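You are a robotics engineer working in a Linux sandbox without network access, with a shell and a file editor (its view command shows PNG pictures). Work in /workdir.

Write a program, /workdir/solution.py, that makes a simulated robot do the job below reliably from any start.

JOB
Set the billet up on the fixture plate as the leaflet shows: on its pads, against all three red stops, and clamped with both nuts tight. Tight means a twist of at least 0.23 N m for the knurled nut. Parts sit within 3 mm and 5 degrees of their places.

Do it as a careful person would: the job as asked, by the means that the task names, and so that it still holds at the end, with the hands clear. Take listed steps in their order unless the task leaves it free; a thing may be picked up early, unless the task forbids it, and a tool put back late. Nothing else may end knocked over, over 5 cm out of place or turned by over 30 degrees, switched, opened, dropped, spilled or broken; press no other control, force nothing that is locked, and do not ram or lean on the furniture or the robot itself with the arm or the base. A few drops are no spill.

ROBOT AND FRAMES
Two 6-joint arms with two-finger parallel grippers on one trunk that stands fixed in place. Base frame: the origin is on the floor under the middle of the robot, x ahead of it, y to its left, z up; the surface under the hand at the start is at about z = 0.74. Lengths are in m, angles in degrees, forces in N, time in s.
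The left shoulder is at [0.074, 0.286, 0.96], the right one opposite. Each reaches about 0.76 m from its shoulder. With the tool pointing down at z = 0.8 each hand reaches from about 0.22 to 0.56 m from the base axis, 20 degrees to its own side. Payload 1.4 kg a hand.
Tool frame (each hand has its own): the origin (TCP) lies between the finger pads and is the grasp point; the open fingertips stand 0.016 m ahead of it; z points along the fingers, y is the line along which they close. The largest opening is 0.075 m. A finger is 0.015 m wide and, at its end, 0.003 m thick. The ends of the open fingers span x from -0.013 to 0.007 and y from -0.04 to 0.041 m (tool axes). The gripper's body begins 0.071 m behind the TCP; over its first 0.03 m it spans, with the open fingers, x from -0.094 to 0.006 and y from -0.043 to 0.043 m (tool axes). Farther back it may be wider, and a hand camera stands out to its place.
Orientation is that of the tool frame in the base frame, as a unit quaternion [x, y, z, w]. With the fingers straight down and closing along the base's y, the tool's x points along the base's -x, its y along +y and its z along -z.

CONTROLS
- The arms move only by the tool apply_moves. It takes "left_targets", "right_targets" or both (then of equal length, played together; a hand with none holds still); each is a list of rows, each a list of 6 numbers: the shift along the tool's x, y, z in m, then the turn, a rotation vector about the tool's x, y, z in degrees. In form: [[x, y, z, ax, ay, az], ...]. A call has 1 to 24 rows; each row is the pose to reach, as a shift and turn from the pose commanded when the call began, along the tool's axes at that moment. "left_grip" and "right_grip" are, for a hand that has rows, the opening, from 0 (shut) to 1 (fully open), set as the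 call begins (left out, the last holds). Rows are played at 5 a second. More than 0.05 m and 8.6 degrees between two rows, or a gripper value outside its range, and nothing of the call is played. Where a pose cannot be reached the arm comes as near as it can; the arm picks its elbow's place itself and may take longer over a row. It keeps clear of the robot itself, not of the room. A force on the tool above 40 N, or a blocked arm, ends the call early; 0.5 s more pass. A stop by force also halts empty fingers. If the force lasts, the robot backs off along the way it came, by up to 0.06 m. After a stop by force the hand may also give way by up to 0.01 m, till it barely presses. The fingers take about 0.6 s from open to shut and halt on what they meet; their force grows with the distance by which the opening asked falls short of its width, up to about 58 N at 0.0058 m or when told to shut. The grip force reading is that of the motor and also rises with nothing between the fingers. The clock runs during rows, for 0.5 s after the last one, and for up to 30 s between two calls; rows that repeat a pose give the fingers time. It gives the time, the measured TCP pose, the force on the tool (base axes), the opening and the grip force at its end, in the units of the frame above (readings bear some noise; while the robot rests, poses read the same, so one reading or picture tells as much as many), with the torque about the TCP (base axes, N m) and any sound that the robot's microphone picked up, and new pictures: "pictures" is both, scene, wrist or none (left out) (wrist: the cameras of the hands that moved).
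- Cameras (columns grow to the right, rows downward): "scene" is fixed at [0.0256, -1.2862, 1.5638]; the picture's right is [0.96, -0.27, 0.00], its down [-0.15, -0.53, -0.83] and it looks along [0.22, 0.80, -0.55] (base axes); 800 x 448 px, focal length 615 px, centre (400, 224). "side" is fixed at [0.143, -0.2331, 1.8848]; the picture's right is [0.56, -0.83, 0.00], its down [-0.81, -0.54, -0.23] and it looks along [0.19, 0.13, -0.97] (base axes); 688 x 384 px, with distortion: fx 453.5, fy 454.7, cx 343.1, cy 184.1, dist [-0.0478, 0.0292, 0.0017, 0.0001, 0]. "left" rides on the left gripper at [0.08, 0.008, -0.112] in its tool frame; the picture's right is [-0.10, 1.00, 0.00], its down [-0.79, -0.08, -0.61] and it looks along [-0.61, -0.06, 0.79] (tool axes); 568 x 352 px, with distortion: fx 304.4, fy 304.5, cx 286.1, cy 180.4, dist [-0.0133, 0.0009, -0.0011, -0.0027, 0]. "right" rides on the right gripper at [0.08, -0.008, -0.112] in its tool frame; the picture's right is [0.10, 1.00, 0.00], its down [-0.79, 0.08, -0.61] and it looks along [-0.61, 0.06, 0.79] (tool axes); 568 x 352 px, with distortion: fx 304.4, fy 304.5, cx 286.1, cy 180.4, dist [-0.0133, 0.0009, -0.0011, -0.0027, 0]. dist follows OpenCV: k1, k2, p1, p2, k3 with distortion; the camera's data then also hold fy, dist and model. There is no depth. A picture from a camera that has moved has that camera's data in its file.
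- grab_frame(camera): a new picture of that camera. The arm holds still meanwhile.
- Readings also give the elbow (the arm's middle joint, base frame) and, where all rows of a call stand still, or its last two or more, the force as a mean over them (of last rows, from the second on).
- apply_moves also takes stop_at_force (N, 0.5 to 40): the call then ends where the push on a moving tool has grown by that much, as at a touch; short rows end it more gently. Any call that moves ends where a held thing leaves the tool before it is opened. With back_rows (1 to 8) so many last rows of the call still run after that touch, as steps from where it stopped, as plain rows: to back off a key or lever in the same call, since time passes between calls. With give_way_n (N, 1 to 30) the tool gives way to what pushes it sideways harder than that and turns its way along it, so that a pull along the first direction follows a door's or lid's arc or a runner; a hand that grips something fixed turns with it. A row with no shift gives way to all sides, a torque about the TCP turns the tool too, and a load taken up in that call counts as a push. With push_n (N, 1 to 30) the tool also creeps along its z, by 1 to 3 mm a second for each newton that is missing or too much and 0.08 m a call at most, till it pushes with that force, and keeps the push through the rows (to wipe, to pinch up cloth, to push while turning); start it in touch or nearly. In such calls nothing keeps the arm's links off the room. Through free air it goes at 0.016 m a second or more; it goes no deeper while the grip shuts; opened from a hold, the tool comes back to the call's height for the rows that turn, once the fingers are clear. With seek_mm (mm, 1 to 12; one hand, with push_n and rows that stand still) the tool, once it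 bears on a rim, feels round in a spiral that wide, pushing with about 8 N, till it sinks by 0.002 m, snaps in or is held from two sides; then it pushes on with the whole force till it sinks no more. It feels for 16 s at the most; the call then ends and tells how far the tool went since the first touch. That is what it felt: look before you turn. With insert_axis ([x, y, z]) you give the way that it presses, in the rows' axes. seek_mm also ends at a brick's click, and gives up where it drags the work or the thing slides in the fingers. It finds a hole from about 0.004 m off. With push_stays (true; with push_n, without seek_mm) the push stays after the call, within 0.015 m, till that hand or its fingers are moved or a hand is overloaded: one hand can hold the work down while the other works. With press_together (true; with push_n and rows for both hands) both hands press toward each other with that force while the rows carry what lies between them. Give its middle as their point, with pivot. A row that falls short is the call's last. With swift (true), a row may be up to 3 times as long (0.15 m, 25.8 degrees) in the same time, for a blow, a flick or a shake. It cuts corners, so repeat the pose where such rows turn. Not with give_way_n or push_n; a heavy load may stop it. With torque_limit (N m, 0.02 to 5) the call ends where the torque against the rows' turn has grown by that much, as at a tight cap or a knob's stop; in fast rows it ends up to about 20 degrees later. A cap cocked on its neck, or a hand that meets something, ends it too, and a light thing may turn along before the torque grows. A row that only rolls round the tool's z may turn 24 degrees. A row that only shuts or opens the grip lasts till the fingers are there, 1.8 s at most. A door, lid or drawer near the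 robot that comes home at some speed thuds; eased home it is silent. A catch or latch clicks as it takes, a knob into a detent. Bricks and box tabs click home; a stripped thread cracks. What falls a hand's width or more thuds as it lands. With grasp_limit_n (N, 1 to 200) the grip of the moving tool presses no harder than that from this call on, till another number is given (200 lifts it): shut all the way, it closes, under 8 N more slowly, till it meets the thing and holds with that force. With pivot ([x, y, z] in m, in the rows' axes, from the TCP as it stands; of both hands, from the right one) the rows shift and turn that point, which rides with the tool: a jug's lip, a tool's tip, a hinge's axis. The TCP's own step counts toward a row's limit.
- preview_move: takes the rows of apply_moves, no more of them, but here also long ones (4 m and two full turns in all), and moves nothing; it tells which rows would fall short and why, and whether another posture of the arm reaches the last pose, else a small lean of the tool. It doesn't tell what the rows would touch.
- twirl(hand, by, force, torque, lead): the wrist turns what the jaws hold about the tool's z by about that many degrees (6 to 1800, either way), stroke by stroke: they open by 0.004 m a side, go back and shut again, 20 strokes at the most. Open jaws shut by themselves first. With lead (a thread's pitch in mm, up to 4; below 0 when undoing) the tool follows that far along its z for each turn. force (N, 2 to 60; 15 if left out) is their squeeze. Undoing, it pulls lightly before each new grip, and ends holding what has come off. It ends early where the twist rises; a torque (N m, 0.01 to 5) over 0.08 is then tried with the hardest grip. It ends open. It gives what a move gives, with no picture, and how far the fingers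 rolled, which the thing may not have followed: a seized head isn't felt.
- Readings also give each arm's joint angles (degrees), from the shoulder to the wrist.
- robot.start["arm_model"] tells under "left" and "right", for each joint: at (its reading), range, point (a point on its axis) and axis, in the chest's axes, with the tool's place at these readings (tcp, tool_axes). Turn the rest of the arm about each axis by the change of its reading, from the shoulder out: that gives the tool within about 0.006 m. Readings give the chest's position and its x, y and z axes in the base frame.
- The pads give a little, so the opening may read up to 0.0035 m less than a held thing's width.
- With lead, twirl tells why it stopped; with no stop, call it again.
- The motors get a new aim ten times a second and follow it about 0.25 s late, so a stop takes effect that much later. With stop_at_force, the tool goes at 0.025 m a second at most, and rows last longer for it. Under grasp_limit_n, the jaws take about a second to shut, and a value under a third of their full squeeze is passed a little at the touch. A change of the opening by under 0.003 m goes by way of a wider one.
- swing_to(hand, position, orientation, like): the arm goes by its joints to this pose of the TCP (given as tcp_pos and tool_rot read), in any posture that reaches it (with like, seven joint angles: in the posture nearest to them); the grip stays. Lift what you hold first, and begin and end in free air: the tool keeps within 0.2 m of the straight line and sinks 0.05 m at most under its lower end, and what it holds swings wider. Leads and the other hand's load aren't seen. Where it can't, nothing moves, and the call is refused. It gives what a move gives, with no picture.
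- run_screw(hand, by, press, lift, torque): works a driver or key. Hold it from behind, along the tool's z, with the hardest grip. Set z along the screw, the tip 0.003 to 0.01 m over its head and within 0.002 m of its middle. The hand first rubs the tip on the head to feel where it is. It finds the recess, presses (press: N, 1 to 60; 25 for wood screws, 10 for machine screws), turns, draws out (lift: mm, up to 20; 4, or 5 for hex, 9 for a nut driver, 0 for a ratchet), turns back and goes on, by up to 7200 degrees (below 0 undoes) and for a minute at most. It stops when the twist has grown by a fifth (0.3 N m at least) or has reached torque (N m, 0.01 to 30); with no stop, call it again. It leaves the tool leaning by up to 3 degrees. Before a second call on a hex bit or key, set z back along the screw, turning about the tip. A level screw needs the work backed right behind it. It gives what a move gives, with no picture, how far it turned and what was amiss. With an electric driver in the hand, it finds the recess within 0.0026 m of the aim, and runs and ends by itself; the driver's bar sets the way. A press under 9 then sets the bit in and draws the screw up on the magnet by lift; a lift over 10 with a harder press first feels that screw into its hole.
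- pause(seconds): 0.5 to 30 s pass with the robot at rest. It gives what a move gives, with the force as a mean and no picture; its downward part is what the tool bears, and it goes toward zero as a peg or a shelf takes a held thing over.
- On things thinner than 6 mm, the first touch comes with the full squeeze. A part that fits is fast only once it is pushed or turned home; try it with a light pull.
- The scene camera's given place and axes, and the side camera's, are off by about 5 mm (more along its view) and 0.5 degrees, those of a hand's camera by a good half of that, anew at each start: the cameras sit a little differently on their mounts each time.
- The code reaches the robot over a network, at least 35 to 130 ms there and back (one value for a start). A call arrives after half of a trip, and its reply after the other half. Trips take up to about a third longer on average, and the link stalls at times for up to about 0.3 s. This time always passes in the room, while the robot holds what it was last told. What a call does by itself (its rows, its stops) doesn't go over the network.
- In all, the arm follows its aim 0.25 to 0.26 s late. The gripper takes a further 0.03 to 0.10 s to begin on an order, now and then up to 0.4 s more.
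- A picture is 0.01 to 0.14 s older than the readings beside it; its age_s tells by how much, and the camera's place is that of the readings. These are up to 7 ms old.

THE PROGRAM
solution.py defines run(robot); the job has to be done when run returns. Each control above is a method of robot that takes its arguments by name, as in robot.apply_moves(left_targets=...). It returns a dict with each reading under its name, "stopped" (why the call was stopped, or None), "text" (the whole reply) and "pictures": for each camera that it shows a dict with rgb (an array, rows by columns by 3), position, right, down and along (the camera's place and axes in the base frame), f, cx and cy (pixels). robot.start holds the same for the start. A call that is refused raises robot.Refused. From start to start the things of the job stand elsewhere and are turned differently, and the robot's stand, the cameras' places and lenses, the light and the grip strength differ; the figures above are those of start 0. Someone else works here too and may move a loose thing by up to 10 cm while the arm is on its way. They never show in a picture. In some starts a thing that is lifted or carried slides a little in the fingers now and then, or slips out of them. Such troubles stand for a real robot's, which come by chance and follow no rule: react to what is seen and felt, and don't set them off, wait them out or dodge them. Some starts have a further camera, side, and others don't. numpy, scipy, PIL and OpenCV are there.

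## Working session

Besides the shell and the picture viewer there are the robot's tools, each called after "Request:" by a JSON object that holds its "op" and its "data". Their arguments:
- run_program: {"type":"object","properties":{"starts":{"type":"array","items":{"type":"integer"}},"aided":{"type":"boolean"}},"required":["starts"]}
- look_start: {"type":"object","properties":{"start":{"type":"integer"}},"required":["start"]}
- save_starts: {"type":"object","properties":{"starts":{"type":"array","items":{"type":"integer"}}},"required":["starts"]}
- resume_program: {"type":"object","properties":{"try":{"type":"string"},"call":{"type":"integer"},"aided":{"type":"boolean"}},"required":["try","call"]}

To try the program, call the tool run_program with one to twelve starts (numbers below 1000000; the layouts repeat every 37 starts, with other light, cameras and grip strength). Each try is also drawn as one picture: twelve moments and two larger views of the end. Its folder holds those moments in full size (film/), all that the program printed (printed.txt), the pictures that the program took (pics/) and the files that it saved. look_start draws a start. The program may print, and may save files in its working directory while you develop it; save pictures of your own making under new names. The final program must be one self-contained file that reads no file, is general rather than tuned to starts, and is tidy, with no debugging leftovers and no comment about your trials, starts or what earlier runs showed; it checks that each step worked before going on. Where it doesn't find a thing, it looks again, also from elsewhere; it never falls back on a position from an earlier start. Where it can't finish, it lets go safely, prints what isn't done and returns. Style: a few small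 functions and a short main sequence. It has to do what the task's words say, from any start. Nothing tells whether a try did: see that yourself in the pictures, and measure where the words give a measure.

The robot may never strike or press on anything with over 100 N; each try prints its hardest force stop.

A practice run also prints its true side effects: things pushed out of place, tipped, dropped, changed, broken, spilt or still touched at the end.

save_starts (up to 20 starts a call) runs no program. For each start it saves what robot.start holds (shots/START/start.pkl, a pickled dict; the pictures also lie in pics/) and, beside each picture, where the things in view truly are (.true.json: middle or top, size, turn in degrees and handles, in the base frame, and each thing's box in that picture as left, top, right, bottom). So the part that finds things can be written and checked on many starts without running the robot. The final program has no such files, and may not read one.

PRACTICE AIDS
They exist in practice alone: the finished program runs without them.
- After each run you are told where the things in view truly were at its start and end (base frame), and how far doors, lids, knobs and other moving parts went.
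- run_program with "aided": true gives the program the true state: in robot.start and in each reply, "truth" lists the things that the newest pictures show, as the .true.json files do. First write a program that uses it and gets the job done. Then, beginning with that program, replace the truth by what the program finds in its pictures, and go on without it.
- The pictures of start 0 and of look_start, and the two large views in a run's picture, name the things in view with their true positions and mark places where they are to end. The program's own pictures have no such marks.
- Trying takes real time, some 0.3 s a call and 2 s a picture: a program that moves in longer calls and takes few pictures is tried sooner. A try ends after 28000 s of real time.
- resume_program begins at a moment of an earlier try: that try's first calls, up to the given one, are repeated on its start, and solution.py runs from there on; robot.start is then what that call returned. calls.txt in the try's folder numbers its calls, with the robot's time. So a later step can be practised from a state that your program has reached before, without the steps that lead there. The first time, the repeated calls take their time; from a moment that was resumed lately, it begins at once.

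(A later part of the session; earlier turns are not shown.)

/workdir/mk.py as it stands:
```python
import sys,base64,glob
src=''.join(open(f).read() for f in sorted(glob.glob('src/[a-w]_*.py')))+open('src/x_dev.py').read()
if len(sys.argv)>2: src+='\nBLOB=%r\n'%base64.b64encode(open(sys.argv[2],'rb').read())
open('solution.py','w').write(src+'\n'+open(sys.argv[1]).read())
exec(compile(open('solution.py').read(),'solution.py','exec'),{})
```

```bash
cd /workdir && cat src/j_move.py src/k_do.py src/w_run.py src/x_dev.py tmp/r1.py
```

```text
# ---------------------------------------------------------------- moving about and looking

SIGHT = np.array([-0.34, 0, 0.94])  # in the tool frame: the camera's best line of sight past the fingers
RANDOM = np.random.default_rng(1)  # so that a second look is not just the first one again
RINGS = ((0.24, -7, (-50, -15, 20, 55)), (0.31, 4, (40, 0, -40)), (0.38, 15, (-50, -15, 20, 55)), (0.45, 27, (35, 0, -35)))


def travel(bench, arm, end, heights, cargo=np.zeros((0, 3))):
    """Takes the tool up, across and down to a pose, as low as is safe. `cargo`: points of what it holds."""
    for other in bench.arms:
        if other is not arm and not other.parked and end is not arm.home:
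            travel(bench, other, other.home, heights)
    points, start, best = np.concatenate([hand_points(arm.reading("opening")), BODY_SKIN, cargo]), arm.target, (-1, None)
    for height, pulled_in in itertools.product((0.8, 0.83, 0.86, 0.89, 0.93, 0.97), (False, True)):
        stops = [arm.within_reach(raised(tool, max(z - tool[2, 3], 0))) for tool, z in ((start, max(height, min(end[2, 3], 0.93))), (end, height))]
        if pulled_in:
            stops.insert(1, arm.polar(-np.sign(arm.base[1]) * heading(start[:3, 3] + end[:3, 3] - 2 * arm.base), 0.36, height, 0))
        path = stops[:1] + [tool for a, b in zip(stops, stops[1:]) for tool in arm.arc(a, b)]
        margin = min(heights.margin(apply(tool, points), 0.018) for tool in path)
        best = max(best, (margin, path), key=lambda b: b[0])
        if margin == Heights.MARGINS[-1]:
            break
    path, arm.parked, arm.bias = best[1], False, np.zeros(6)
    if not ((path[0][2, 3] < start[2, 3] + 0.002 or arm.line(path[0], 0.02)) and arm.regain_aim() and arm.glide(path[1:])
            and (path[-1][2, 3] < end[2, 3] + 0.002 or arm.line(end, 0.02))):
        raise Trouble(f"the {arm.side} arm was stopped on its way: {arm.reply['stopped'] or 'out of reach'}")
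    arm.parked = end is arm.home


def viewpoint(arms, point, heights, used, nearest):
    """The best arm and pose for seeing the point near and unhidden, from another side than the eyes in `used`."""
    sights, choices = [(point - eye) / np.linalg.norm(point - eye) for eye in used], []
    for yaw, pitch in itertools.product(range(0, 360, 15), range(-30, 50, 10)):
        axes = pointing(yaw, pitch)
        apart = min([np.linalg.norm(axes @ SIGHT - sight) for sight in sights], default=1)
        for arm, distance in itertools.product(arms, nearest + np.array([0, 0.04, 0.09, 0.15, 0.23])):
            cost = distance / 0.06 + 4 * (1 + axes[2] @ SIGHT) + 5 * max(0.7 - apart, 0) + abs(wrap(yaw - heading(point - arm.base))) / 90
            choices.append((cost + RANDOM.uniform(0, 0.5), arm, pose(point - axes @ (distance * SIGHT + arm.mount[:3, 3]), axes)))
    for _, arm, tool in sorted(choices, key=lambda c: c[0]):
        if arm.room(tool) > 3 and all(heights.clearance(tool, opening, 0.03) > 0.012 for opening in (FULL_OPENING, 0.04, 0)):
            if heights.margin(np.linspace(point, (tool @ arm.mount)[:3, 3], 40)[6:], -0.004):
                return arm, tool
    raise Trouble("there is no place to look from")


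def look_at(bench, arms, point, nearest, count=1, used=()):
    """Takes close pictures of a point from different sides."""
    heights, views = Heights(bench.bodies()), []
    for _ in range(count):
        arm, tool = viewpoint(arms, point, heights, [*used, *(view.eye for view in views)], nearest)
        travel(bench, arm, tool, heights)
        views.append(arm.look())
    return views


def scan(bench):
    """Pictures of all the table, from high over it."""
    views = []
    for arm in bench.arms:
        arm.swing(raised(arm.target, max(0.97 - arm.target[2, 3], 0)))
        arm.regain_aim()
        arm.swing(arm.home)
    for arm in bench.arms:
        for radius, pitch, angles in RINGS:
            for inward in angles:
                arm.swing(arm.polar(inward, radius, 0.97, pitch))
                views.append(arm.look())
        arm.swing(arm.home)
        arm.parked = True
    return views


def circle_plate(arm, centre, seed):
    """Pictures of the plate with the arm in varied postures."""
    random, views = np.random.default_rng(seed), []
    for _ in range(5000):
        yaw = heading(centre - arm.base) + (-1) ** len(views) * random.uniform(20, 100)
        axes = pointing(yaw, random.uniform(-35, 45), random.uniform(-15, 15))
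        tool = pose(centre + axes @ (SIGHT * random.uniform(0.19, 0.3) / min(axes[2] @ SIGHT, -0.1) - arm.mount[:3, 3]), axes)
        hand = apply(tool, np.vstack([BODY_SKIN, np.zeros(3)]))
        if arm.room(tool) > 3 and axes[2] @ SIGHT < -0.6 and hand[:, 2].min() > 0.885 and hand[:, 0].min() > 0.15 and hand[:, 0].max() < centre[0] + 0.17:
            arm.swing(tool)
            views.append(arm.look())
            if len(views) == 7:
                break
    arm.swing(arm.home)
    return views


def get_bearings(bench, views):
    """Finds the plate and calibrates the arms on it; gives all the views with their true poses."""
    guesses = {view: guess_plate(view) for view in views}
    own = lambda arm: sorted((view for view in guesses if view.arm is arm), key=lambda view: -guesses[view][0])
    likeliest = lambda: max(guesses.values(), key=lambda guess: guess[0])[1]
    for arm in bench.arms:
        arm.table, arm.tips = table_colour(own(arm)), find_fingertips(own(arm), arm.mount)
        for seed in (2, 3, 4):
            guesses.update({view: guess_plate(view) for view in circle_plate(arm, likeliest()[:3, 3], seed)})
            if arm.sight(own(arm)[:8], [guesses[view][1] for view in own(arm)], (0.008, 0.006, 0.003), (0.03, 6)):
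                break
        else:
            raise Trouble("the fixture plate was not found")
    plate = calibrate(bench.arms, likeliest())
    for arm in bench.arms:
        arm.sight(map(arm.locate, own(arm)), itertools.repeat(plate), (0.008, 0.004), (0.005, 1))
    bench.things.append(Thing(PLATE, calibrate(bench.arms, plate)))
    return [view.arm.locate(view) for view in guesses]


def survey(bench):
    """Finds the plate, the leaflet, the holders and the parts."""
    views = get_bearings(bench, scan(bench))
    bench.things.append(find_leaflet(views, bench.plate))
    for kind in SIGNS:
        take_stock(bench, kind, views, *TABLE_AREA)


def search(bench, kind, point=None):
    """Looks for missing parts: around the point, then wider, then over all the table."""
    def complete(least):
        return sum(thing.score > least for thing in bench.loose(kind)) >= len(bench.free_seats(kind))

    views = []
    for offsets in ([(0, 0)] * 3, [(-0.08, 0), (0, 0.11), (0.08, 0), (0, -0.11)]) if point is not None else ():
        for offset in offsets:
            with contextlib.suppress(Trouble):
                views += look_at(bench, bench.arms, np.r_[point[:2] + offset, PLATE_TOP + 0.03], 0.26, used=[view.eye for view in views[-2:]])
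        for other in (RACK, STAND, kind):
            take_stock(bench, other, views, point, (0.18, 0.2), other is kind)
        note("search", len(views), [(round(t.score, 2), np.round(t.centre, 3), round(t.place[2, 2], 1)) for t in bench.loose(kind)])
        if complete(0.8):
            return
    views += scan(bench)
    for other in (RACK, STAND, kind):
        take_stock(bench, other, views, *TABLE_AREA, other is kind)
    note("search all", [(round(t.score, 2), np.round(t.centre, 3), round(t.place[2, 2], 1)) for t in bench.loose(kind)])


# ---------------------------------------------------------------- picking and placing

MISHAPS = 8  # with one kind of part, before giving up
SQUEEZE = 100  # N: more than the fingers can give
NUDGES = [(0, 0), (0, 0), (1, 0), (-1, 0), (0, 0), (2, 0), (-2, 0), (0, 0.8), (0, -0.8), (0, 0), (3.2, 0), (-3.2, 0), (4.5, 0), (-4.5, 0)]


def study(bench, arms, thing, count, used=()):
    """Close views of a thing; a long one is seen from farther and from two sides."""
    return look_at(bench, arms, thing.centre, *((0.17, count) if thing.kind.round else (0.27, 2)), used)


def refine(bench, thing, views, slack=0.002):
    """Corrects a thing's place from views, of which the last has to show it there; gives the least score. `slack`: how unsure its height is."""
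    blockers = bench.blockers(thing.centre, thing.kind)
    views = [view for view in views if unhidden(thing.kind.shape, thing.place, view, blockers)] or views
    place, scores = measure(thing.kind, thing.place, views, 0.004 + slack / 2, (0.02, 0.02, slack), blockers)
    note("refine", np.round(scores, 2), np.round(1000 * (place - thing.place)[:3, 3], 1), arm=views[-1].arm, kind=thing.kind, place=place)
    if min(scores[-1], scores.mean()) < 0.45:
        bench.misses.append((thing.kind, thing.centre))
        raise Trouble(f"the {thing.kind.name} is no longer where it was")
    thing.place = place
    return scores.min()


def approach(bench, move):
    """Brings the open hand over the part, and finds that again. Gives the views, or None if it lies otherwise than planned."""
    arm, thing, kind = move.arm, move.thing, move.thing.kind
    hover = arm.within_reach(raised(thing.place @ move.pick, 0.05))
    views = study(bench, [arm], thing, 1, [(hover @ arm.mount)[:3, 3]])
    arm.grip(move.openings[0])
    travel(bench, arm, hover, Heights(bench.bodies()))
    views.append(arm.look())
    found = candidates(bench, kind, views, thing.centre, (0.04 if kind.round else 0.09,) * 2, 2, bench.of(PLATE)[0].covers(thing.centre))
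    found = [other for other in found if other.score > 0.45 and np.linalg.norm(other.centre - thing.centre) < 0.03]
    note("approach", [(round(f.score, 2), np.round(1000 * (f.centre - thing.centre), 1)) for f in found[:2]])
    if found:
        thing.place, thing.score = kind.like(found[0].place, thing.place), found[0].score
    refine(bench, thing, views)
    change = untwist(inv(move.origin) @ thing.place)
    if np.linalg.norm(change[3:]) < 20 and Grasp(arm, thing.place @ move.pick, move.openings[0] - GAP, 0.02, Heights(bench.bodies(thing))).cost is not None:
        return views
    return None


def pick(bench, move, views):
    """Grips the part and lifts it a little; gives its pose in the tool frame."""
    arm, thing, kind = move.arm, move.thing, move.thing.kind
    tool = lambda: thing.place @ move.pick
    arm.settle(arm.within_reach(raised(tool(), kind.height - kind.low + 0.01)), 0.003, 3)
    arm.settle(tool(), 0.003, 2)
    refine(bench, thing, views + [arm.look()])
    if np.linalg.norm((arm.tool - tool())[:3, 3]) > 0.0012:
        arm.settle(tool(), 0.0012, 5)
    shift = apply(inv(arm.tool) @ tool(), GRIP) - GRIP
    arm.grip(0, grasp_limit_n=SQUEEZE)
    note("gripped", arm.reading("opening"), np.round(1000 * shift, 1), arm=arm)
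    if not arm.holds(move.width) or not arm.line(arm.within_reach(raised(arm.target, kind.entry + 0.014)), 0.006):
        bench.misses.append((kind, thing.centre))
        raise Trouble(f"the {kind.name} was not picked up")
    return pose(shift * [1, 0, 1]) @ inv(move.put)


def on_plate(bench, view):
    """The shift that takes a place on the plate to where this view has it."""
    camera, plugs = sight_plate(view, bench.plate)
    note("plugs", plugs)
    return np.eye(4) if camera is None else view.pose @ inv(camera)


def check_hold(arm, kind):
    if not arm.holds(kind.width):
        raise Trouble(f"the {kind.name} slipped out of the fingers")


def line_up(bench, move, held):
    """Looks at the held part, which may have slid down, and at the plate. Gives its pose in the tool frame, and its place as this arm has it."""
    arm, kind = move.arm, move.thing.kind
    view = arm.look()
    check_hold(arm, kind)
    place = pose((on_plate(bench, view) @ move.place)[:3, 3], move.place[:3, :3])
    sight = view.eye - (view.tool @ held)[:3, 3]
    slides = np.arange(0, 0.02, 0.004) if np.hypot(*sight[:2]) > 0.3 * sight[2] else [0]  # from straight above a slide does not show
    fits = [measure(kind, raised(view.tool @ held, -slide), [view], 0.004, (0.003, 0.003, 0.003 + slide), held=True) for slide in slides]
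    seen, scores = max(fits, key=lambda f: f[1][0] * (1.3 if f is fits[0] else 1))
    note("line up", np.round(1000 * (place - move.place)[:3, 3], 1), np.round([f[1][0] for f in fits], 2), np.round(1000 * (inv(view.tool) @ seen - held)[:3, 3], 1), arm=arm, kind=kind, place=seen, seat=place, before=view.tool @ held)
    return inv(view.tool) @ seen if scores[0] > 0.5 else held, place


def insert(bench, move, held):
    """Lowers the part into its hole or over its stud, trying again a little to the side where it does not go."""
    arm, kind = move.arm, move.thing.kind
    for ahead, aside in NUDGES:
        if ahead == aside == 0:
            held, place = line_up(bench, move, held)
        tool = place @ inv(held)
        tool[:3, 3] += 0.0015 * (ahead * np.cross(tool[:3, 1], UP) + aside * tool[:3, 1])
        arm.settle(raised(tool, kind.entry + 0.004))
        arm.line(raised(tool, kind.drop - 0.004), 0.003)
        check_hold(arm, kind)
        miss = (arm.tool - tool)[:3, 3]
        note("insert", ahead, aside, "[0 0]", np.round(1000 * (arm.tool @ held - place)[:3, 3], 1), np.round(arm.reading("contact_force")), arm=arm)
        if start_thread(bench, move, tool, place) if kind is NUT else miss[2] < 0.007 and np.hypot(*miss[:2]) < 0.01:
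            return
        arm.line(raised(tool, kind.entry + 0.01), 0.006)
    raise Trouble(f"the {kind.name} did not go to its place")


def set_billet(bench, move, held):
    """Sets the billet on its pads a little short of the stops, then slides it against them."""
    arm, toward = move.arm, bench.plate[:3, :3] @ [1, 1, 0]
    held, place = line_up(bench, move, held)
    at = lambda press, height: pose(press * toward + height * UP) @ place @ inv(held)
    arm.settle(at(-0.007, BILLET.entry + 0.006), 0.002, 3)
    arm.settle(at(-0.006, 0.0015), 0.002, 3)
    note("billet low", np.round(1000 * (arm.tool @ held - place)[:3, 3], 1), np.round(arm.reading("contact_force")), arm=arm)
    for press, height in ((0.019, -0.002), (0.019, -0.008), (0.004, -0.008), (-0.001, -0.008)):
        arm.line(at(press, height), 0.003)
        note("billet", np.round(1000 * (arm.tool @ held - place)[:3, 3], 1), np.round(arm.reading("contact_force")), arm=arm)
    check_hold(arm, BILLET)


def set_down(arm, tool):
    """Lowers what the hand holds onto a level place."""
    with contextlib.suppress(Trouble):
        arm.settle(raised(tool, 0.008), 0.002, 3)
        arm.line(raised(tool, -0.003), 0.003)


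def let_go(arm, opening):
    """Opens the hand and takes it up, or draws it back if one finger lies under the part."""
    arm.grip(max(opening, arm.reading("opening")))
    away = -arm.tool[:3, 2] if abs(arm.tool[2, 1]) > 0.5 else UP
    arm.line(arm.within_reach(pose(0.05 * away) @ arm.tool), 0.008)


def bring(bench, move, place, held):
    """Carries the held part to just over a place."""
    kind = move.thing.kind
    travel(bench, move.arm, move.arm.within_reach(raised(place @ inv(held), kind.entry + 0.018)), Heights(bench.bodies(move.thing)), apply(held, kind.skin))


def carry(bench, move):
    """Takes one part to its seat or to a rest on the way there. After a mishap, what the hand still holds goes back."""
    arm, thing, kind = move.arm, move.thing, move.thing.kind
    views = approach(bench, move)
    if views is None:
        return
    try:
        held = pick(bench, move, views)
        if not bench.of(PLATE)[0].covers(move.place[:3, 3]):
            bring(bench, move, move.place, held)
            set_down(arm, raised(move.place, kind.drop) @ inv(held))
        else:
            if kind is NUT:
                move.place = turning(arm, move.place @ inv(held), move.place, Heights(bench.bodies(thing)), 90)[-1] @ held
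            bring(bench, move, move.place, held)
            (set_billet if kind is BILLET else insert)(bench, move, held)
        thing.place = move.place
    except Trouble:
        arm.failures.append(arm.tool)
        if arm.holds(move.width):
            bring(bench, move, thing.place, inv(move.pick))
            set_down(arm, thing.place @ move.pick)
        else:
            thing.place = arm.tool @ inv(move.pick)
        raise
    finally:
        let_go(arm, move.openings[1])


def push(bench, thing):
    """Pushes a thing that cannot be gripped where it lies to a better place."""
    refine(bench, thing, study(bench, bench.arms, thing, 2))
    arm, tool, shift = plan_push(bench, thing)
    arm.grip(0)
    try:
        travel(bench, arm, arm.within_reach(raised(tool, 0.04)), Heights(bench.bodies()))
        arm.settle(tool, 0.002, 3)
        arm.line(pose(shift) @ tool, 0.004, stop_at_force=15)
        note("pushed", np.round(1000 * (arm.tool - tool)[:3, 3]), np.round(arm.reading("contact_force")), [(t['centre'], t['yaw']) for t in arm.reply.get('truth') or [] if NAMES[thing.kind.name] == t['name']], arm=arm)
    finally:
        arm.line(arm.within_reach(raised(arm.tool, 0.05)), 0.008)
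        arm.grip(FULL_OPENING / 2)


def confirm(bench, thing):
    """Looks from two sides whether a part is in its seat."""
    views = study(bench, [arm for arm in bench.arms if not arm.parked] or bench.arms, thing, 2)
    for view in views:
        view.pose = inv(on_plate(bench, view)) @ view.pose
    if refine(bench, thing, views, 0.008 if thing.kind is NUT else 0.003) < 0.45:
        raise Trouble(f"the {thing.kind.name} is not seen in its place")
    seat = bench.seat_of(thing)
    note("confirm", seat is not None, *[np.round(untwist(inv(thing.kind.like(s, thing.place)) @ thing.place) * [1e3, 1e3, 1e3, 1, 1, 1], 1) for s in bench.free_seats(thing.kind) if np.linalg.norm((s - thing.place)[:3, 3]) < 0.02])
    if seat is not None:
        thing.place, thing.seated = seat, True


def set_all(bench, kind):
    """Brings a part of this kind to each of its seats, looking and trying again after a mishap."""
    mishaps, lost = 0, None
    for arm in bench.arms:
        arm.failures.clear()
    for _ in range(5 * len(kind.seats) + 3 * MISHAPS):
        if not bench.free_seats(kind) or mishaps > MISHAPS:
            break
        checkpoint(bench)
        thing = None
        try:
            if lost is not None or not bench.loose(kind):
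                point, lost = lost, None
                search(bench, kind, point)
            thing = next((t for t in bench.loose(kind) if bench.seat_of(t, 0.012 if kind is NUT else 0.003) is not None), None)
            if thing is None:
                move = plan(bench, kind)
                thing = move.thing if move else max(bench.loose(kind), key=lambda t: t.score, default=None)
                if move is None:
                    if thing and thing.score > 0.45 and bench.misled(kind, thing.centre):
                        push(bench, thing)
                    elif thing:
                        bench.misses.append((kind, thing.centre))
                    raise Trouble(f"the {kind.name} could not be gripped")
                carry(bench, move)
                continue
            if kind is NUT:
                tighten(bench, thing)
            confirm(bench, thing)
        except Trouble as trouble:
            note("TROUBLE", trouble)
            mishaps += 1
            if thing := thing or min(bench.loose(kind), key=lambda t: t.score, default=None):
                bench.things.remove(thing)
                lost = thing.centre
    if bench.free_seats(kind):
        raise Trouble(f"a {kind.name} is not in its place")


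# ---------------------------------------------------------------- the nuts

TIGHT = 0.5  # N m: twice what the job asks, as the joints' friction shows in the reading


def turning(arm, tool, stud, heights, degrees):
    """The poses through which the hand is free to turn about a stud, by so many degrees at the most."""
    poses = (moved(tool, stud[:3, 3], np.r_[np.zeros(5), angle]) for angle in np.linspace(0, degrees, abs(degrees) // 5 + 1)[1:])
    return [tool, *itertools.takewhile(lambda p: Grasp(arm, p, NUT.width, 0.03, heights).cost is not None, poses)]


def start_thread(bench, move, tool, place):
    """Turns the nut onto the end of the stud, and tries with a light pull whether it has taken."""
    arm = move.arm
    poses = turning(arm, raised(tool, 0.001), place, Heights(bench.bodies(move.thing)), -170)
    arm.glide(poses)
    check_hold(arm, NUT)
    low = arm.tool[2, 3]
    arm.line(raised(poses[-1], 0.022), 0.006)
    taken = arm.tool[2, 3] - low < 0.006
    note("thread", 5 * len(poses), round(1000 * (arm.tool[2, 3] - low), 1), np.round(arm.reading("contact_force")), arm=arm)
    arm.glide([raised(poses[-1], 0.005)] if taken else [raised(tool, 0.02) for tool in poses[::-1]])
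    return taken


def tighten(bench, nut):
    """Turns a nut down, stroke by stroke, until the twist has twice stopped the hand."""
    heights, stud = Heights(bench.bodies(nut)), pose([*nut.place[:2, 3], PLATE_TOP + NUT.seats[0][2, 3] + 0.002])
    choices = [(grasp, turning(grasp.arm, turning(grasp.arm, grasp.tool, stud, heights, 85)[-1], stud, heights, -170))
               for grasp in grasps(bench.arms, NUT, stud, heights, 0.03).values()]
    choices = [(grasp, poses) for grasp, poses in choices if len(poses) > 5]
    if not choices:
        raise Trouble("a nut is out of reach")
    grasp, poses = max(choices, key=lambda c: len(c[1]) / (3 + c[0].cost))
    arm, stops = grasp.arm, 0
    travel(bench, arm, arm.within_reach(raised(grasp.tool, 0.04)), heights)
    shift = pose(apply(on_plate(bench, arm.look()), stud[:3, 3]) - stud[:3, 3])
    poses = [shift @ tool for tool in poses]
    arm.line(shift @ grasp.tool, 0.006, opening=NUT.width + GAP)
    note("tighten", arm.side, round(np.degrees(np.arccos(-grasp.tool[2, 2] * 0.999999))), 5 * len(poses))
    for _ in range(5000 // (5 * len(poses))):
        arm.glide(poses[min(range(len(poses)), key=lambda k: np.abs(poses[k] - arm.tool).sum())::-1])
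        arm.settle(poses[0], 0.0015, 3)
        arm.grip(0, grasp_limit_n=SQUEEZE)
        if not arm.holds(NUT.width):
            break
        stops = 0 if arm.glide(poses, torque_limit=TIGHT) else stops + 1
        note("stroke", stops, round(np.linalg.norm(untwist(inv(poses[0]) @ arm.tool)[3:])), np.round(1000 * (arm.tool - poses[-1])[:3, 3], 1), arm.reading("ft_torque"), arm.reading("opening"))
        arm.grip(NUT.width + GAP)
        if stops == 2:
            break
    let_go(arm, NUT.width + GAP)
    if stops < 2:
        raise Trouble("a nut did not come tight")


# ---------------------------------------------------------------- the job

def withdraw(bench):
    """Takes both hands clear of the work."""
    for arm in bench.arms:
        with contextlib.suppress(Trouble):
            travel(bench, arm, arm.home, Heights(bench.bodies()))


def run(robot):
    bench = Bench(robot)
    try:
        survey(bench)
        for kind in STEPS:
            set_all(bench, kind)
        for nut in bench.of(NUT):
            tighten(bench, nut)
        print("The billet is set up and clamped.")
    except Trouble as trouble:
        missing = [kind.name for kind in STEPS if sum(thing.seated for thing in bench.of(kind)) < len(kind.seats)]
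        print(f"Not done: {trouble}. Still to be set: {', '.join(missing) or 'nothing'}.")
    withdraw(bench)


import pickle, time, base64, traceback
np.set_printoptions(precision=4, suppress=True, linewidth=200, legacy='1.25')
LOG=[]; DEV={'calls':0,'robot':None}
NAMES={'pad':'rest pad','stop':'stop pin','heel pillar':'heel pillar','billet':'flat billet','strap':'strap clamp','washer':'clamp washer','nut':'knurled nut'}
KINDS={k.name:k for k in (*STEPS,RACK,STAND,PLATE,LEAFLET,TRUNK)}
def note(*a,arm=None,**kw):
    if 'kind' in kw: kw['kind']=kw['kind'].name
    line=f"{DEV['calls']} "+' '.join(map(str,a))
    LOG.append(dict(kw,line=line,call=DEV['calls'],tool=None if arm is None else arm.tool,now=DEV.get('last',{}).get('truth') if arm else None))
    open('notes.txt','a').write(line+'\n')
def log(**kw): LOG.append(dict(kw,call=DEV['calls']))
class Spy:
    def __init__(s,robot): s.r=robot; s.start=robot.start; s.Refused=robot.Refused
    def __getattr__(s,n):
        def f(**kw):
            DEV['calls']+=1; r=getattr(s.r,n)(**kw); DEV['last']=r
            LOG.append(dict(call=DEV['calls'],fn=n,raw={k:v for k,v in r.items() if k.startswith(('left_','right_'))},rows=[len(kw.get(h+'_targets',())) for h in('left','right')]))
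            odd=[l for l in r.get('text','').split('\n') if l.strip() and not l.startswith(('t:','left_','right_','chest','picture','stops so far')) and 'pics/' not in l and 'joints allow' not in l]
            if odd: note('CALL',' | '.join(odd)[:260])
            return r
        return f
_look=Arm.look
def look(self):
    v=_look(self); ok,j=cv2.imencode('.jpg',v.rgb,[cv2.IMWRITE_JPEG_QUALITY,97,cv2.IMWRITE_JPEG_SAMPLING_FACTOR,cv2.IMWRITE_JPEG_SAMPLING_FACTOR_444])
    LOG.append(dict(view=dict(png=j,lens=v.lens,pose=v.pose,tool=v.tool,q=v.q,opening=v.opening,side=self.side),call=DEV['calls'],truth=self.reply.get('truth')))
    return v
Arm.look=look
def checkpoint(bench,name=None):
    S=dict(arms=[{k:v for k,v in A.__dict__.items() if k not in('robot','sightings','reply')} for A in bench.arms],things=[{**t.__dict__,'kind':t.kind.name} for t in bench.things],call=DEV['calls'])
    pickle.dump(S,open(f"state{DEV['calls']}.pkl",'wb')); note('--- checkpoint')
def restore(robot,blob):
    S=pickle.loads(base64.b64decode(blob)) if isinstance(blob,bytes) else blob; B=Bench.__new__(Bench); B.arms=[]; B.things=[]; DEV['calls']=S['call']; B.misses=[]
    for d in S['arms']:
        A=Arm.__new__(Arm); A.__dict__.update(d); A.robot=robot; A.sightings=[]; A.failures=[]; B.arms.append(A)
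        if robot is not None: A.update(robot.start)
    for d in S['things']:
        t=Thing.__new__(Thing); t.__dict__.update(d); t.kind=KINDS[d['kind']]; B.things.append(t)
    return B
def dump(): pickle.dump(LOG,open('log.pkl','wb'))
_run,_survey=run,survey
def survey(bench):
    if not bench.of(PLATE):
        _survey(bench)
        note('stock',[len(a.sightings) for a in bench.arms],*[t.kind.name[:3]+'%.2f'%t.score for t in bench.things[2:]])
def run(robot):
    global Bench
    robot=Spy(robot); t0=time.time()
    bench=restore(robot,BLOB) if 'BLOB' in globals() else Bench(robot)
    _B=Bench; Bench=lambda r:bench
    try:
        _run(robot)
        if all(not bench.free_seats(k) for k in STEPS): print('done')
    except Exception as e:
        note('END',traceback.format_exc()); print(traceback.format_exc()[-300:])
    Bench=_B; checkpoint(bench); print(DEV['calls'],round(time.time()-t0),round(time.process_time())); dump()
```

```bash
cd /workdir && python mk.py tmp/r1.py && df -h /workdir | tail -1 && du -sh runs
```

```text
/dev/vda        252G  8.1G   74G  10% /
6.5G	runs
```

Request:
{"op": "run_program", "data": {"starts": [2004,2005,2006,2007,2008,2009,2010,2011], "aided": true}}

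```text
start 2004: the program ran to its end; ended at 2027 s after 932 calls; force stops 0; side effects: none; picture: runs/042_start2004/film.png
truly, at the start (base frame, m): rest pad middle [0.461, 0.247, 0.753], turned -91.0 degrees; rest pad middle [0.186, 0.227, 0.753], turned -68.0 degrees; rest pad middle [0.184, 0.112, 0.753], turned -124.0 degrees; stop pin middle [0.51, 0.333, 0.762], turned 90.0 degrees; stop pin middle [0.446, 0.183, 0.762], turned 37.0 degrees; stop pin middle [0.351, 0.111, 0.762], turned 119.0 degrees; heel pillar middle [0.526, 0.181, 0.769], turned -12.0 degrees; heel pillar middle [0.207, 0.344, 0.769], turned 154.0 degrees; flat billet middle [0.475, 0.105, 0.755], turned -13.0 degrees; strap clamp middle [0.222, -0.176, 0.746], turned -80.0 degrees; clamp washer middle [0.459, -0.324, 0.76], turned -70.0 degrees; strap clamp middle [0.261, -0.296, 0.746], turned 101.0 degrees; clamp washer middle [0.479, -0.377, 0.76], turned -70.0 degrees; knurled nut middle [0.45, -0.074, 0.75], turned -146.0 degrees; knurled nut middle [0.355, -0.409, 0.75], turned 15.0 degrees; locator rack middle [0.34, 0.24, 0.75], turned -90.0 degrees
truly, at the end (base frame, m): rest pad middle [0.3, -0.01, 0.764], turned 172.0 degrees; stop pin middle [0.361, -0.03, 0.774], turned 45.0 degrees; stop pin middle [0.36, -0.09, 0.774], turned 24.0 degrees; stop pin middle [0.32, 0.011, 0.774], turned 168.0 degrees; heel pillar middle [0.32, -0.17, 0.78], turned -72.0 degrees; heel pillar middle [0.32, 0.07, 0.78], turned 80.0 degrees; flat billet middle [0.325, -0.049, 0.793], turned -90.0 degrees; strap clamp middle [0.321, 0.035, 0.814], turned 90.0 degrees; clamp washer middle [0.319, -0.13, 0.822], turned -41.0 degrees; strap clamp middle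 [0.32, -0.137, 0.814], turned -90.0 degrees; clamp washer middle [0.32, 0.03, 0.822], turned -9.0 degrees; knurled nut middle [0.32, 0.03, 0.835], turned -95.0 degrees; knurled nut middle [0.32, -0.13, 0.835], turned 67.0 degrees; locator rack middle [0.34, 0.24, 0.75], turned -90.0 degrees; washer stand middle [0.468, -0.351, 0.751], turned -70.0 degrees
The billet is set up and clamped.
done
932 1611 220

start 2005: the program ran to its end; ended at 1793 s after 820 calls; force stops 0; side effects: none; picture: runs/042_start2005/film.png
truly, at the start (base frame, m): rest pad middle [0.209, 0.132, 0.753], turned -158.0 degrees; rest pad middle [0.292, 0.149, 0.761], turned -92.0 degrees; rest pad middle [0.244, 0.023, 0.753], turned 10.0 degrees; stop pin middle [0.296, 0.029, 0.762], turned 171.0 degrees; stop pin middle [0.188, 0.04, 0.762], turned 137.0 degrees; stop pin middle [0.437, -0.017, 0.762], turned 132.0 degrees; heel pillar middle [0.459, 0.065, 0.769], turned 152.0 degrees; heel pillar middle [0.512, -0.001, 0.769], turned 174.0 degrees; flat billet middle [0.469, -0.236, 0.755], turned 66.0 degrees; strap clamp middle [0.28, -0.355, 0.746], turned -47.0 degrees; clamp washer middle [0.454, -0.366, 0.76], turned -95.0 degrees; strap clamp middle [0.226, -0.462, 0.746], turned -28.0 degrees; clamp washer middle [0.449, -0.422, 0.76], turned -95.0 degrees; knurled nut middle [0.355, -0.479, 0.75], turned -135.0 degrees; knurled nut middle [0.325, -0.608, 0.75], turned -11.0 degrees; locator rack middle [0.342, 0.148, 0.75], turned -92.0 degrees
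truly, at the end (base frame, m): rest pad middle [0.34, -0.11, 0.764], turned -173.0 degrees; rest pad middle [0.3, -0.11, 0.764], turned -152.0 degrees; rest pad middle [0.32, -0.19, 0.764], turned -20.0 degrees; stop pin middle [0.361, -0.13, 0.774], turned 136.0 degrees; stop pin middle [0.32, -0.089, 0.774], turned -135.0 degrees; stop pin middle [0.36, -0.19, 0.774], turned 101.0 degrees; heel pillar middle [0.32, -0.03, 0.78], turned 92.0 degrees; heel pillar middle [0.32, -0.27, 0.78], turned -141.0 degrees; flat billet middle [0.325, -0.149, 0.793], turned 90.0 degrees; strap clamp middle [0.32, -0.065, 0.814], turned 90.0 degrees; clamp washer middle [0.319, -0.23, 0.822], turned -64.0 degrees; strap clamp middle [0.32, -0.237, 0.814], turned -89.0 degrees; clamp washer middle [0.32, -0.07, 0.822], turned -35.0 degrees; knurled nut middle [0.32, -0.23, 0.835], turned -54.0 degrees; knurled nut middle [0.32, -0.07, 0.835], turned 129.0 degrees; washer stand middle [0.45, -0.394, 0.751], turned -95.0 degrees
The billet is set up and clamped.
done
820 1500 158

start 2006: the program ran to its end; ended at 260 s after 129 calls; force stops 0; side effects: none; picture: runs/042_start2006/film.png
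truly, at the start (base frame, m): rest pad middle [0.365, 0.377, 0.753], turned 100.0 degrees; rest pad middle [0.424, 0.237, 0.761], turned -99.0 degrees; rest pad middle [0.331, 0.122, 0.753], turned 170.0 degrees; stop pin middle [0.473, 0.353, 0.762], turned 160.0 degrees; stop pin middle [0.348, 0.191, 0.762], turned -7.0 degrees; stop pin middle [0.608, 0.076, 0.762], turned 42.0 degrees; heel pillar middle [0.295, 0.078, 0.769], turned -142.0 degrees; heel pillar middle [0.659, -0.056, 0.769], turned 160.0 degrees; flat billet middle [0.568, -0.003, 0.755], turned 149.0 degrees; strap clamp middle [0.305, -0.28, 0.746], turned -77.0 degrees; clamp washer middle [0.556, -0.338, 0.76], turned -73.0 degrees; strap clamp middle [0.392, -0.25, 0.746], turned 32.0 degrees; clamp washer middle [0.573, -0.391, 0.76], turned -73.0 degrees; knurled nut middle [0.549, -0.253, 0.75], turned -73.0 degrees; knurled nut middle [0.322, -0.403, 0.75], turned -50.0 degrees; locator rack middle [0.473, 0.229, 0.75], turned -99.0 degrees
truly, at the end (base frame, m): rest pad middle [0.365, 0.377, 0.753], turned 100.0 degrees; rest pad middle [0.424, 0.237, 0.761], turned -99.0 degrees; rest pad middle [0.331, 0.122, 0.753], turned 170.0 degrees; stop pin middle [0.473, 0.353, 0.762], turned 160.0 degrees; stop pin middle [0.348, 0.191, 0.762], turned -7.0 degrees; stop pin middle [0.608, 0.076, 0.762], turned 42.0 degrees; heel pillar middle [0.295, 0.078, 0.769], turned -142.0 degrees; heel pillar middle [0.659, -0.056, 0.769], turned 160.0 degrees; flat billet middle [0.568, -0.003, 0.755], turned 149.0 degrees; strap clamp middle [0.305, -0.28, 0.746], turned -77.0 degrees; clamp washer middle [0.556, -0.338, 0.76], turned -73.0 degrees; strap clamp middle [0.392, -0.25,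 0.746], turned 32.0 degrees; clamp washer middle [0.573, -0.391, 0.76], turned -73.0 degrees; knurled nut middle [0.549, -0.253, 0.75], turned -73.0 degrees; knurled nut middle [0.322, -0.403, 0.75], turned -50.0 degrees; locator rack middle [0.473, 0.229, 0.75], turned -99.0 degrees
Not done: the fixture plate was not found. Still to be set: pad, stop, billet, heel pillar, strap, washer, nut.
            ~~~~~~~~~~~~~~~~^^^
  File "solution.py", line 1029, in free_seats
    seats = [self.plate @ seat for seat in kind.seats]
             ^^^^^^^^^^
  File "solution.py", line 1034, in plate
    return self.of(PLATE)[0].place
           ~~~~~~~~~~~~~~^^^
IndexError: list index out of range

129 209 18

start 2007: the program ran to its end; ended at 2428 s after 1139 calls; force stops 0; side effects: none; picture: runs/042_start2007/film.png
truly, at the start (base frame, m): rest pad middle [0.49, 0.356, 0.753], turned -4.0 degrees; rest pad middle [0.344, 0.285, 0.753], turned -128.0 degrees; rest pad middle [0.292, 0.103, 0.753], turned 155.0 degrees; stop pin middle [0.509, 0.031, 0.762], turned -32.0 degrees; stop pin middle [0.296, -0.005, 0.762], turned 151.0 degrees; stop pin middle [0.59, 0.065, 0.762], turned 44.0 degrees; heel pillar middle [0.557, 0.114, 0.769], turned -20.0 degrees; heel pillar middle [0.513, -0.092, 0.769], turned 25.0 degrees; flat billet middle [0.609, -0.029, 0.755], turned -137.0 degrees; strap clamp middle [0.324, -0.315, 0.746], turned -108.0 degrees; clamp washer middle [0.638, -0.292, 0.76], turned -94.0 degrees; strap clamp middle [0.401, -0.398, 0.746], turned -89.0 degrees; clamp washer middle [0.635, -0.348, 0.76], turned -94.0 degrees; knurled nut middle [0.388, -0.281, 0.75], turned -84.0 degrees; knurled nut middle [0.515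, -0.366, 0.75], turned -64.0 degrees; locator rack middle [0.46, 0.243, 0.75], turned -105.0 degrees
truly, at the end (base frame, m): rest pad middle [0.4, -0.01, 0.764], turned -80.0 degrees; rest pad middle [0.44, -0.01, 0.764], turned 31.0 degrees; rest pad middle [0.42, -0.09, 0.764], turned 125.0 degrees; stop pin middle [0.461, -0.03, 0.774], turned -45.0 degrees; stop pin middle [0.42, 0.011, 0.774], turned -170.0 degrees; stop pin middle [0.46, -0.09, 0.774], turned 28.0 degrees; heel pillar middle [0.42, 0.07, 0.78], turned -94.0 degrees; heel pillar middle [0.42, -0.17, 0.78], turned 24.0 degrees; flat billet middle [0.425, -0.049, 0.793], turned -91.0 degrees; strap clamp middle [0.42, -0.135, 0.814], turned -89.0 degrees; clamp washer middle [0.42, -0.129, 0.822], turned -63.0 degrees; strap clamp middle [0.42, 0.035, 0.814], turned 89.0 degrees; clamp washer middle [0.42, 0.03, 0.822], turned -48.0 degrees; knurled nut middle [0.42, 0.03, 0.835], turned 2.0 degrees; knurled nut middle [0.42, -0.13, 0.835], turned 18.0 degrees; locator rack middle [0.46, 0.243, 0.75], turned -105.0 degrees
The billet is set up and clamped.
done
1139 1847 269

start 2008: the program ran to its end; ended at 2782 s after 1281 calls; force stops 0; side effects: none; picture: runs/042_start2008/film.png
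truly, at the start (base frame, m): rest pad middle [0.333, 0.368, 0.753], turned 47.0 degrees; rest pad middle [0.294, 0.118, 0.753], turned -24.0 degrees; rest pad middle [0.338, 0.241, 0.753], turned -37.0 degrees; stop pin middle [0.286, 0.245, 0.762], turned 157.0 degrees; stop pin middle [0.282, 0.337, 0.762], turned -168.0 degrees; stop pin middle [0.579, 0.088, 0.762], turned 94.0 degrees; heel pillar middle [0.669, 0.039, 0.769], turned 5.0 degrees; heel pillar middle [0.55, 0.35, 0.769], turned -161.0 degrees; flat billet middle [0.614, -0.16, 0.755], turned -10.0 degrees; strap clamp middle [0.321, -0.269, 0.746], turned -60.0 degrees; clamp washer middle [0.628, -0.279, 0.76], turned -103.0 degrees; strap clamp middle [0.315, -0.406, 0.746], turned -69.0 degrees; clamp washer middle [0.615, -0.333, 0.76], turned -103.0 degrees; knurled nut middle [0.552, -0.286, 0.75], turned 92.0 degrees; knurled nut middle [0.488, -0.383, 0.75], turned -20.0 degrees; locator rack middle [0.44, 0.29, 0.75], turned -90.0 degrees
truly, at the end (base frame, m): rest pad middle [0.4, 0.04, 0.764], turned -43.0 degrees; rest pad middle [0.42, -0.04, 0.764], turned -24.0 degrees; stop pin middle [0.461, 0.02, 0.774], turned 137.0 degrees; stop pin middle [0.42, 0.061, 0.774], turned 117.0 degrees; stop pin middle [0.461, -0.04, 0.774], turned 79.0 degrees; heel pillar middle [0.42, 0.12, 0.78], turned -10.0 degrees; heel pillar middle [0.42, -0.12, 0.78], turned 121.0 degrees; flat billet middle [0.425, 0.001, 0.793], turned 90.0 degrees; strap clamp middle [0.421, -0.086, 0.814], turned -90.0 degrees; clamp washer middle [0.421, -0.08, 0.822], turned -76.0 degrees; strap clamp middle [0.421, 0.084, 0.814], turned 89.0 degrees; clamp washer middle [0.42, 0.08, 0.822], turned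 -61.0 degrees; knurled nut middle [0.42, 0.08, 0.835], turned 119.0 degrees; knurled nut middle [0.42, -0.08, 0.835], turned -63.0 degrees; locator rack middle [0.44, 0.29, 0.75], turned -90.0 degrees; washer stand middle [0.619, -0.306, 0.751], turned -105.0 degrees
The billet is set up and clamped.
done
1281 2187 403

start 2009: the program ran to its end; ended at 1876 s after 855 calls; force stops 0; side effects: none; picture: runs/042_start2009/film.png
truly, at the start (base frame, m): rest pad middle [0.35, 0.314, 0.753], turned 166.0 degrees; rest pad middle [0.429, 0.293, 0.761], turned -78.0 degrees; rest pad middle [0.29, 0.249, 0.753], turned 113.0 degrees; stop pin middle [0.603, 0.148, 0.762], turned -24.0 degrees; stop pin middle [0.319, 0.125, 0.762], turned -99.0 degrees; stop pin middle [0.436, 0.193, 0.762], turned 163.0 degrees; heel pillar middle [0.303, 0.084, 0.769], turned -137.0 degrees; heel pillar middle [0.645, 0.107, 0.769], turned 101.0 degrees; flat billet middle [0.607, -0.031, 0.755], turned 35.0 degrees; strap clamp middle [0.308, -0.321, 0.746], turned -75.0 degrees; clamp washer middle [0.584, -0.234, 0.76], turned -108.0 degrees; strap clamp middle [0.479, -0.375, 0.746], turned 56.0 degrees; clamp washer middle [0.566, -0.287, 0.76], turned -108.0 degrees; knurled nut middle [0.507, -0.152, 0.75], turned 82.0 degrees; knurled nut middle [0.434, -0.209, 0.75], turned 47.0 degrees; locator rack middle [0.478, 0.303, 0.75], turned -78.0 degrees
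truly, at the end (base frame, m): rest pad middle [0.42, -0.04, 0.764], turned 76.0 degrees; rest pad middle [0.44, 0.04, 0.764], turned -111.0 degrees; rest pad middle [0.4, 0.04, 0.764], turned 53.0 degrees; stop pin middle [0.461, -0.04, 0.774], turned -55.0 degrees; stop pin middle [0.42, 0.061, 0.774], turned -63.0 degrees; stop pin middle [0.461, 0.02, 0.774], turned 163.0 degrees; heel pillar middle [0.42, -0.12, 0.78], turned 117.0 degrees; heel pillar middle [0.42, 0.12, 0.779], turned 71.0 degrees; flat billet middle [0.425, 0.001, 0.793], turned 90.0 degrees; strap clamp middle [0.42, -0.086, 0.814], turned -90.0 degrees; clamp washer middle [0.421, 0.08, 0.822], turned -65.0 degrees; strap clamp middle [0.421, 0.083, 0.814], turned 90.0 degrees; clamp washer middle [0.419, -0.08, 0.822], turned -78.0 degrees; knurled nut middle [0.42, -0.08, 0.835], turned -180.0 degrees; knurled nut middle [0.42, 0.08, 0.835], turned 16.0 degrees; locator rack middle [0.478, 0.303, 0.75], turned -78.0 degrees
The billet is set up and clamped.
done
855 1501 156

start 2010: the program ran to its end; ended at 2038 s after 891 calls; force stops 0; side effects: none; picture: runs/042_start2010/film.png
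truly, at the start (base frame, m): rest pad middle [0.325, 0.342, 0.753], turned 87.0 degrees; rest pad middle [0.312, 0.134, 0.753], turned -28.0 degrees; rest pad middle [0.369, 0.185, 0.753], turned -54.0 degrees; stop pin middle [0.67, 0.31, 0.762], turned 71.0 degrees; stop pin middle [0.517, 0.452, 0.762], turned 94.0 degrees; stop pin middle [0.293, 0.224, 0.762], turned 106.0 degrees; heel pillar middle [0.566, 0.243, 0.769], turned 17.0 degrees; heel pillar middle [0.523, 0.082, 0.769], turned -77.0 degrees; flat billet middle [0.62, 0.034, 0.755], turned 68.0 degrees; strap clamp middle [0.352, -0.223, 0.746], turned 38.0 degrees; clamp washer middle [0.656, -0.27, 0.76], turned -125.0 degrees; strap clamp middle [0.334, -0.378, 0.746], turned -168.0 degrees; clamp washer middle [0.625, -0.316, 0.76], turned -125.0 degrees; knurled nut middle [0.553, -0.173, 0.75], turned 91.0 degrees; knurled nut middle [0.552, -0.386, 0.75], turned -8.0 degrees; locator rack middle [0.44, 0.29, 0.75], turned -90.0 degrees
truly, at the end (base frame, m): rest pad middle [0.4, 0.04, 0.764], turned 11.0 degrees; rest pad middle [0.44, 0.04, 0.764], turned -29.0 degrees; stop pin middle [0.46, -0.04, 0.774], turned 27.0 degrees; stop pin middle [0.461, 0.02, 0.774], turned 45.0 degrees; stop pin middle [0.42, 0.061, 0.774], turned 63.0 degrees; heel pillar middle [0.42, 0.12, 0.779], turned -59.0 degrees; heel pillar middle [0.42, -0.12, 0.78], turned -122.0 degrees; flat billet middle [0.425, 0.002, 0.793], turned 90.0 degrees; strap clamp middle [0.421, 0.085, 0.814], turned 89.0 degrees; clamp washer middle [0.419, -0.08, 0.822], turned -96.0 degrees; strap clamp middle [0.42, -0.086, 0.814], turned -89.0 degrees; clamp washer middle [0.42, 0.081, 0.822], turned -80.0 degrees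; knurled nut middle [0.42, 0.08, 0.835], turned 56.0 degrees; knurled nut middle [0.42, -0.08, 0.835], turned 115.0 degrees; locator rack middle [0.44, 0.29, 0.75], turned -90.0 degrees
The billet is set up and clamped.
done
891 1603 185

start 2011: the program ran to its end; ended at 1749 s after 805 calls; force stops 0; side effects: none; picture: runs/042_start2011/film.png
truly, at the start (base frame, m): rest pad middle [0.454, 0.408, 0.753], turned -140.0 degrees; rest pad middle [0.484, 0.217, 0.753], turned 93.0 degrees; rest pad middle [0.487, 0.109, 0.753], turned 128.0 degrees; stop pin middle [0.285, 0.357, 0.762], turned -40.0 degrees; stop pin middle [0.236, 0.05, 0.762], turned 60.0 degrees; stop pin middle [0.498, 0.421, 0.762], turned -14.0 degrees; heel pillar middle [0.499, 0.175, 0.769], turned 72.0 degrees; heel pillar middle [0.256, 0.2, 0.769], turned -118.0 degrees; flat billet middle [0.523, 0.008, 0.755], turned 55.0 degrees; strap clamp middle [0.351, -0.412, 0.746], turned -4.0 degrees; clamp washer middle [0.593, -0.268, 0.76], turned -88.0 degrees; strap clamp middle [0.296, -0.22, 0.746], turned -169.0 degrees; clamp washer middle [0.595, -0.324, 0.76], turned -88.0 degrees; knurled nut middle [0.532, -0.093, 0.75], turned -154.0 degrees; knurled nut middle [0.553, -0.203, 0.75], turned -40.0 degrees; locator rack middle [0.39, 0.29, 0.75], turned -90.0 degrees
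truly, at the end (base frame, m): rest pad middle [0.39, 0.04, 0.764], turned 175.0 degrees; rest pad middle [0.35, 0.04, 0.764], turned -27.0 degrees; stop pin middle [0.41, -0.04, 0.774], turned -57.0 degrees; stop pin middle [0.37, 0.061, 0.774], turned 99.0 degrees; stop pin middle [0.411, 0.02, 0.774], turned -62.0 degrees; heel pillar middle [0.37, -0.12, 0.78], turned 11.0 degrees; heel pillar middle [0.37, 0.12, 0.779], turned -44.0 degrees; flat billet middle [0.375, 0.001, 0.793], turned 90.0 degrees; strap clamp middle [0.371, 0.085, 0.814], turned 90.0 degrees; clamp washer middle [0.37, 0.08, 0.822], turned -32.0 degrees; strap clamp middle [0.37, -0.086, 0.814], turned -89.0 degrees; clamp washer middle [0.37, -0.08, 0.822], turned -46.0 degrees; knurled nut middle [0.37, 0.08, 0.835], turned -125.0 degrees; knurled nut middle [0.37, -0.08, 0.835], turned -20.0 degrees; locator rack middle [0.39, 0.29, 0.75], turned -90.0 degrees; washer stand middle [0.591, -0.294, 0.751], turned -88.0 degrees
The billet is set up and clamped.
done
805 1451 151
```

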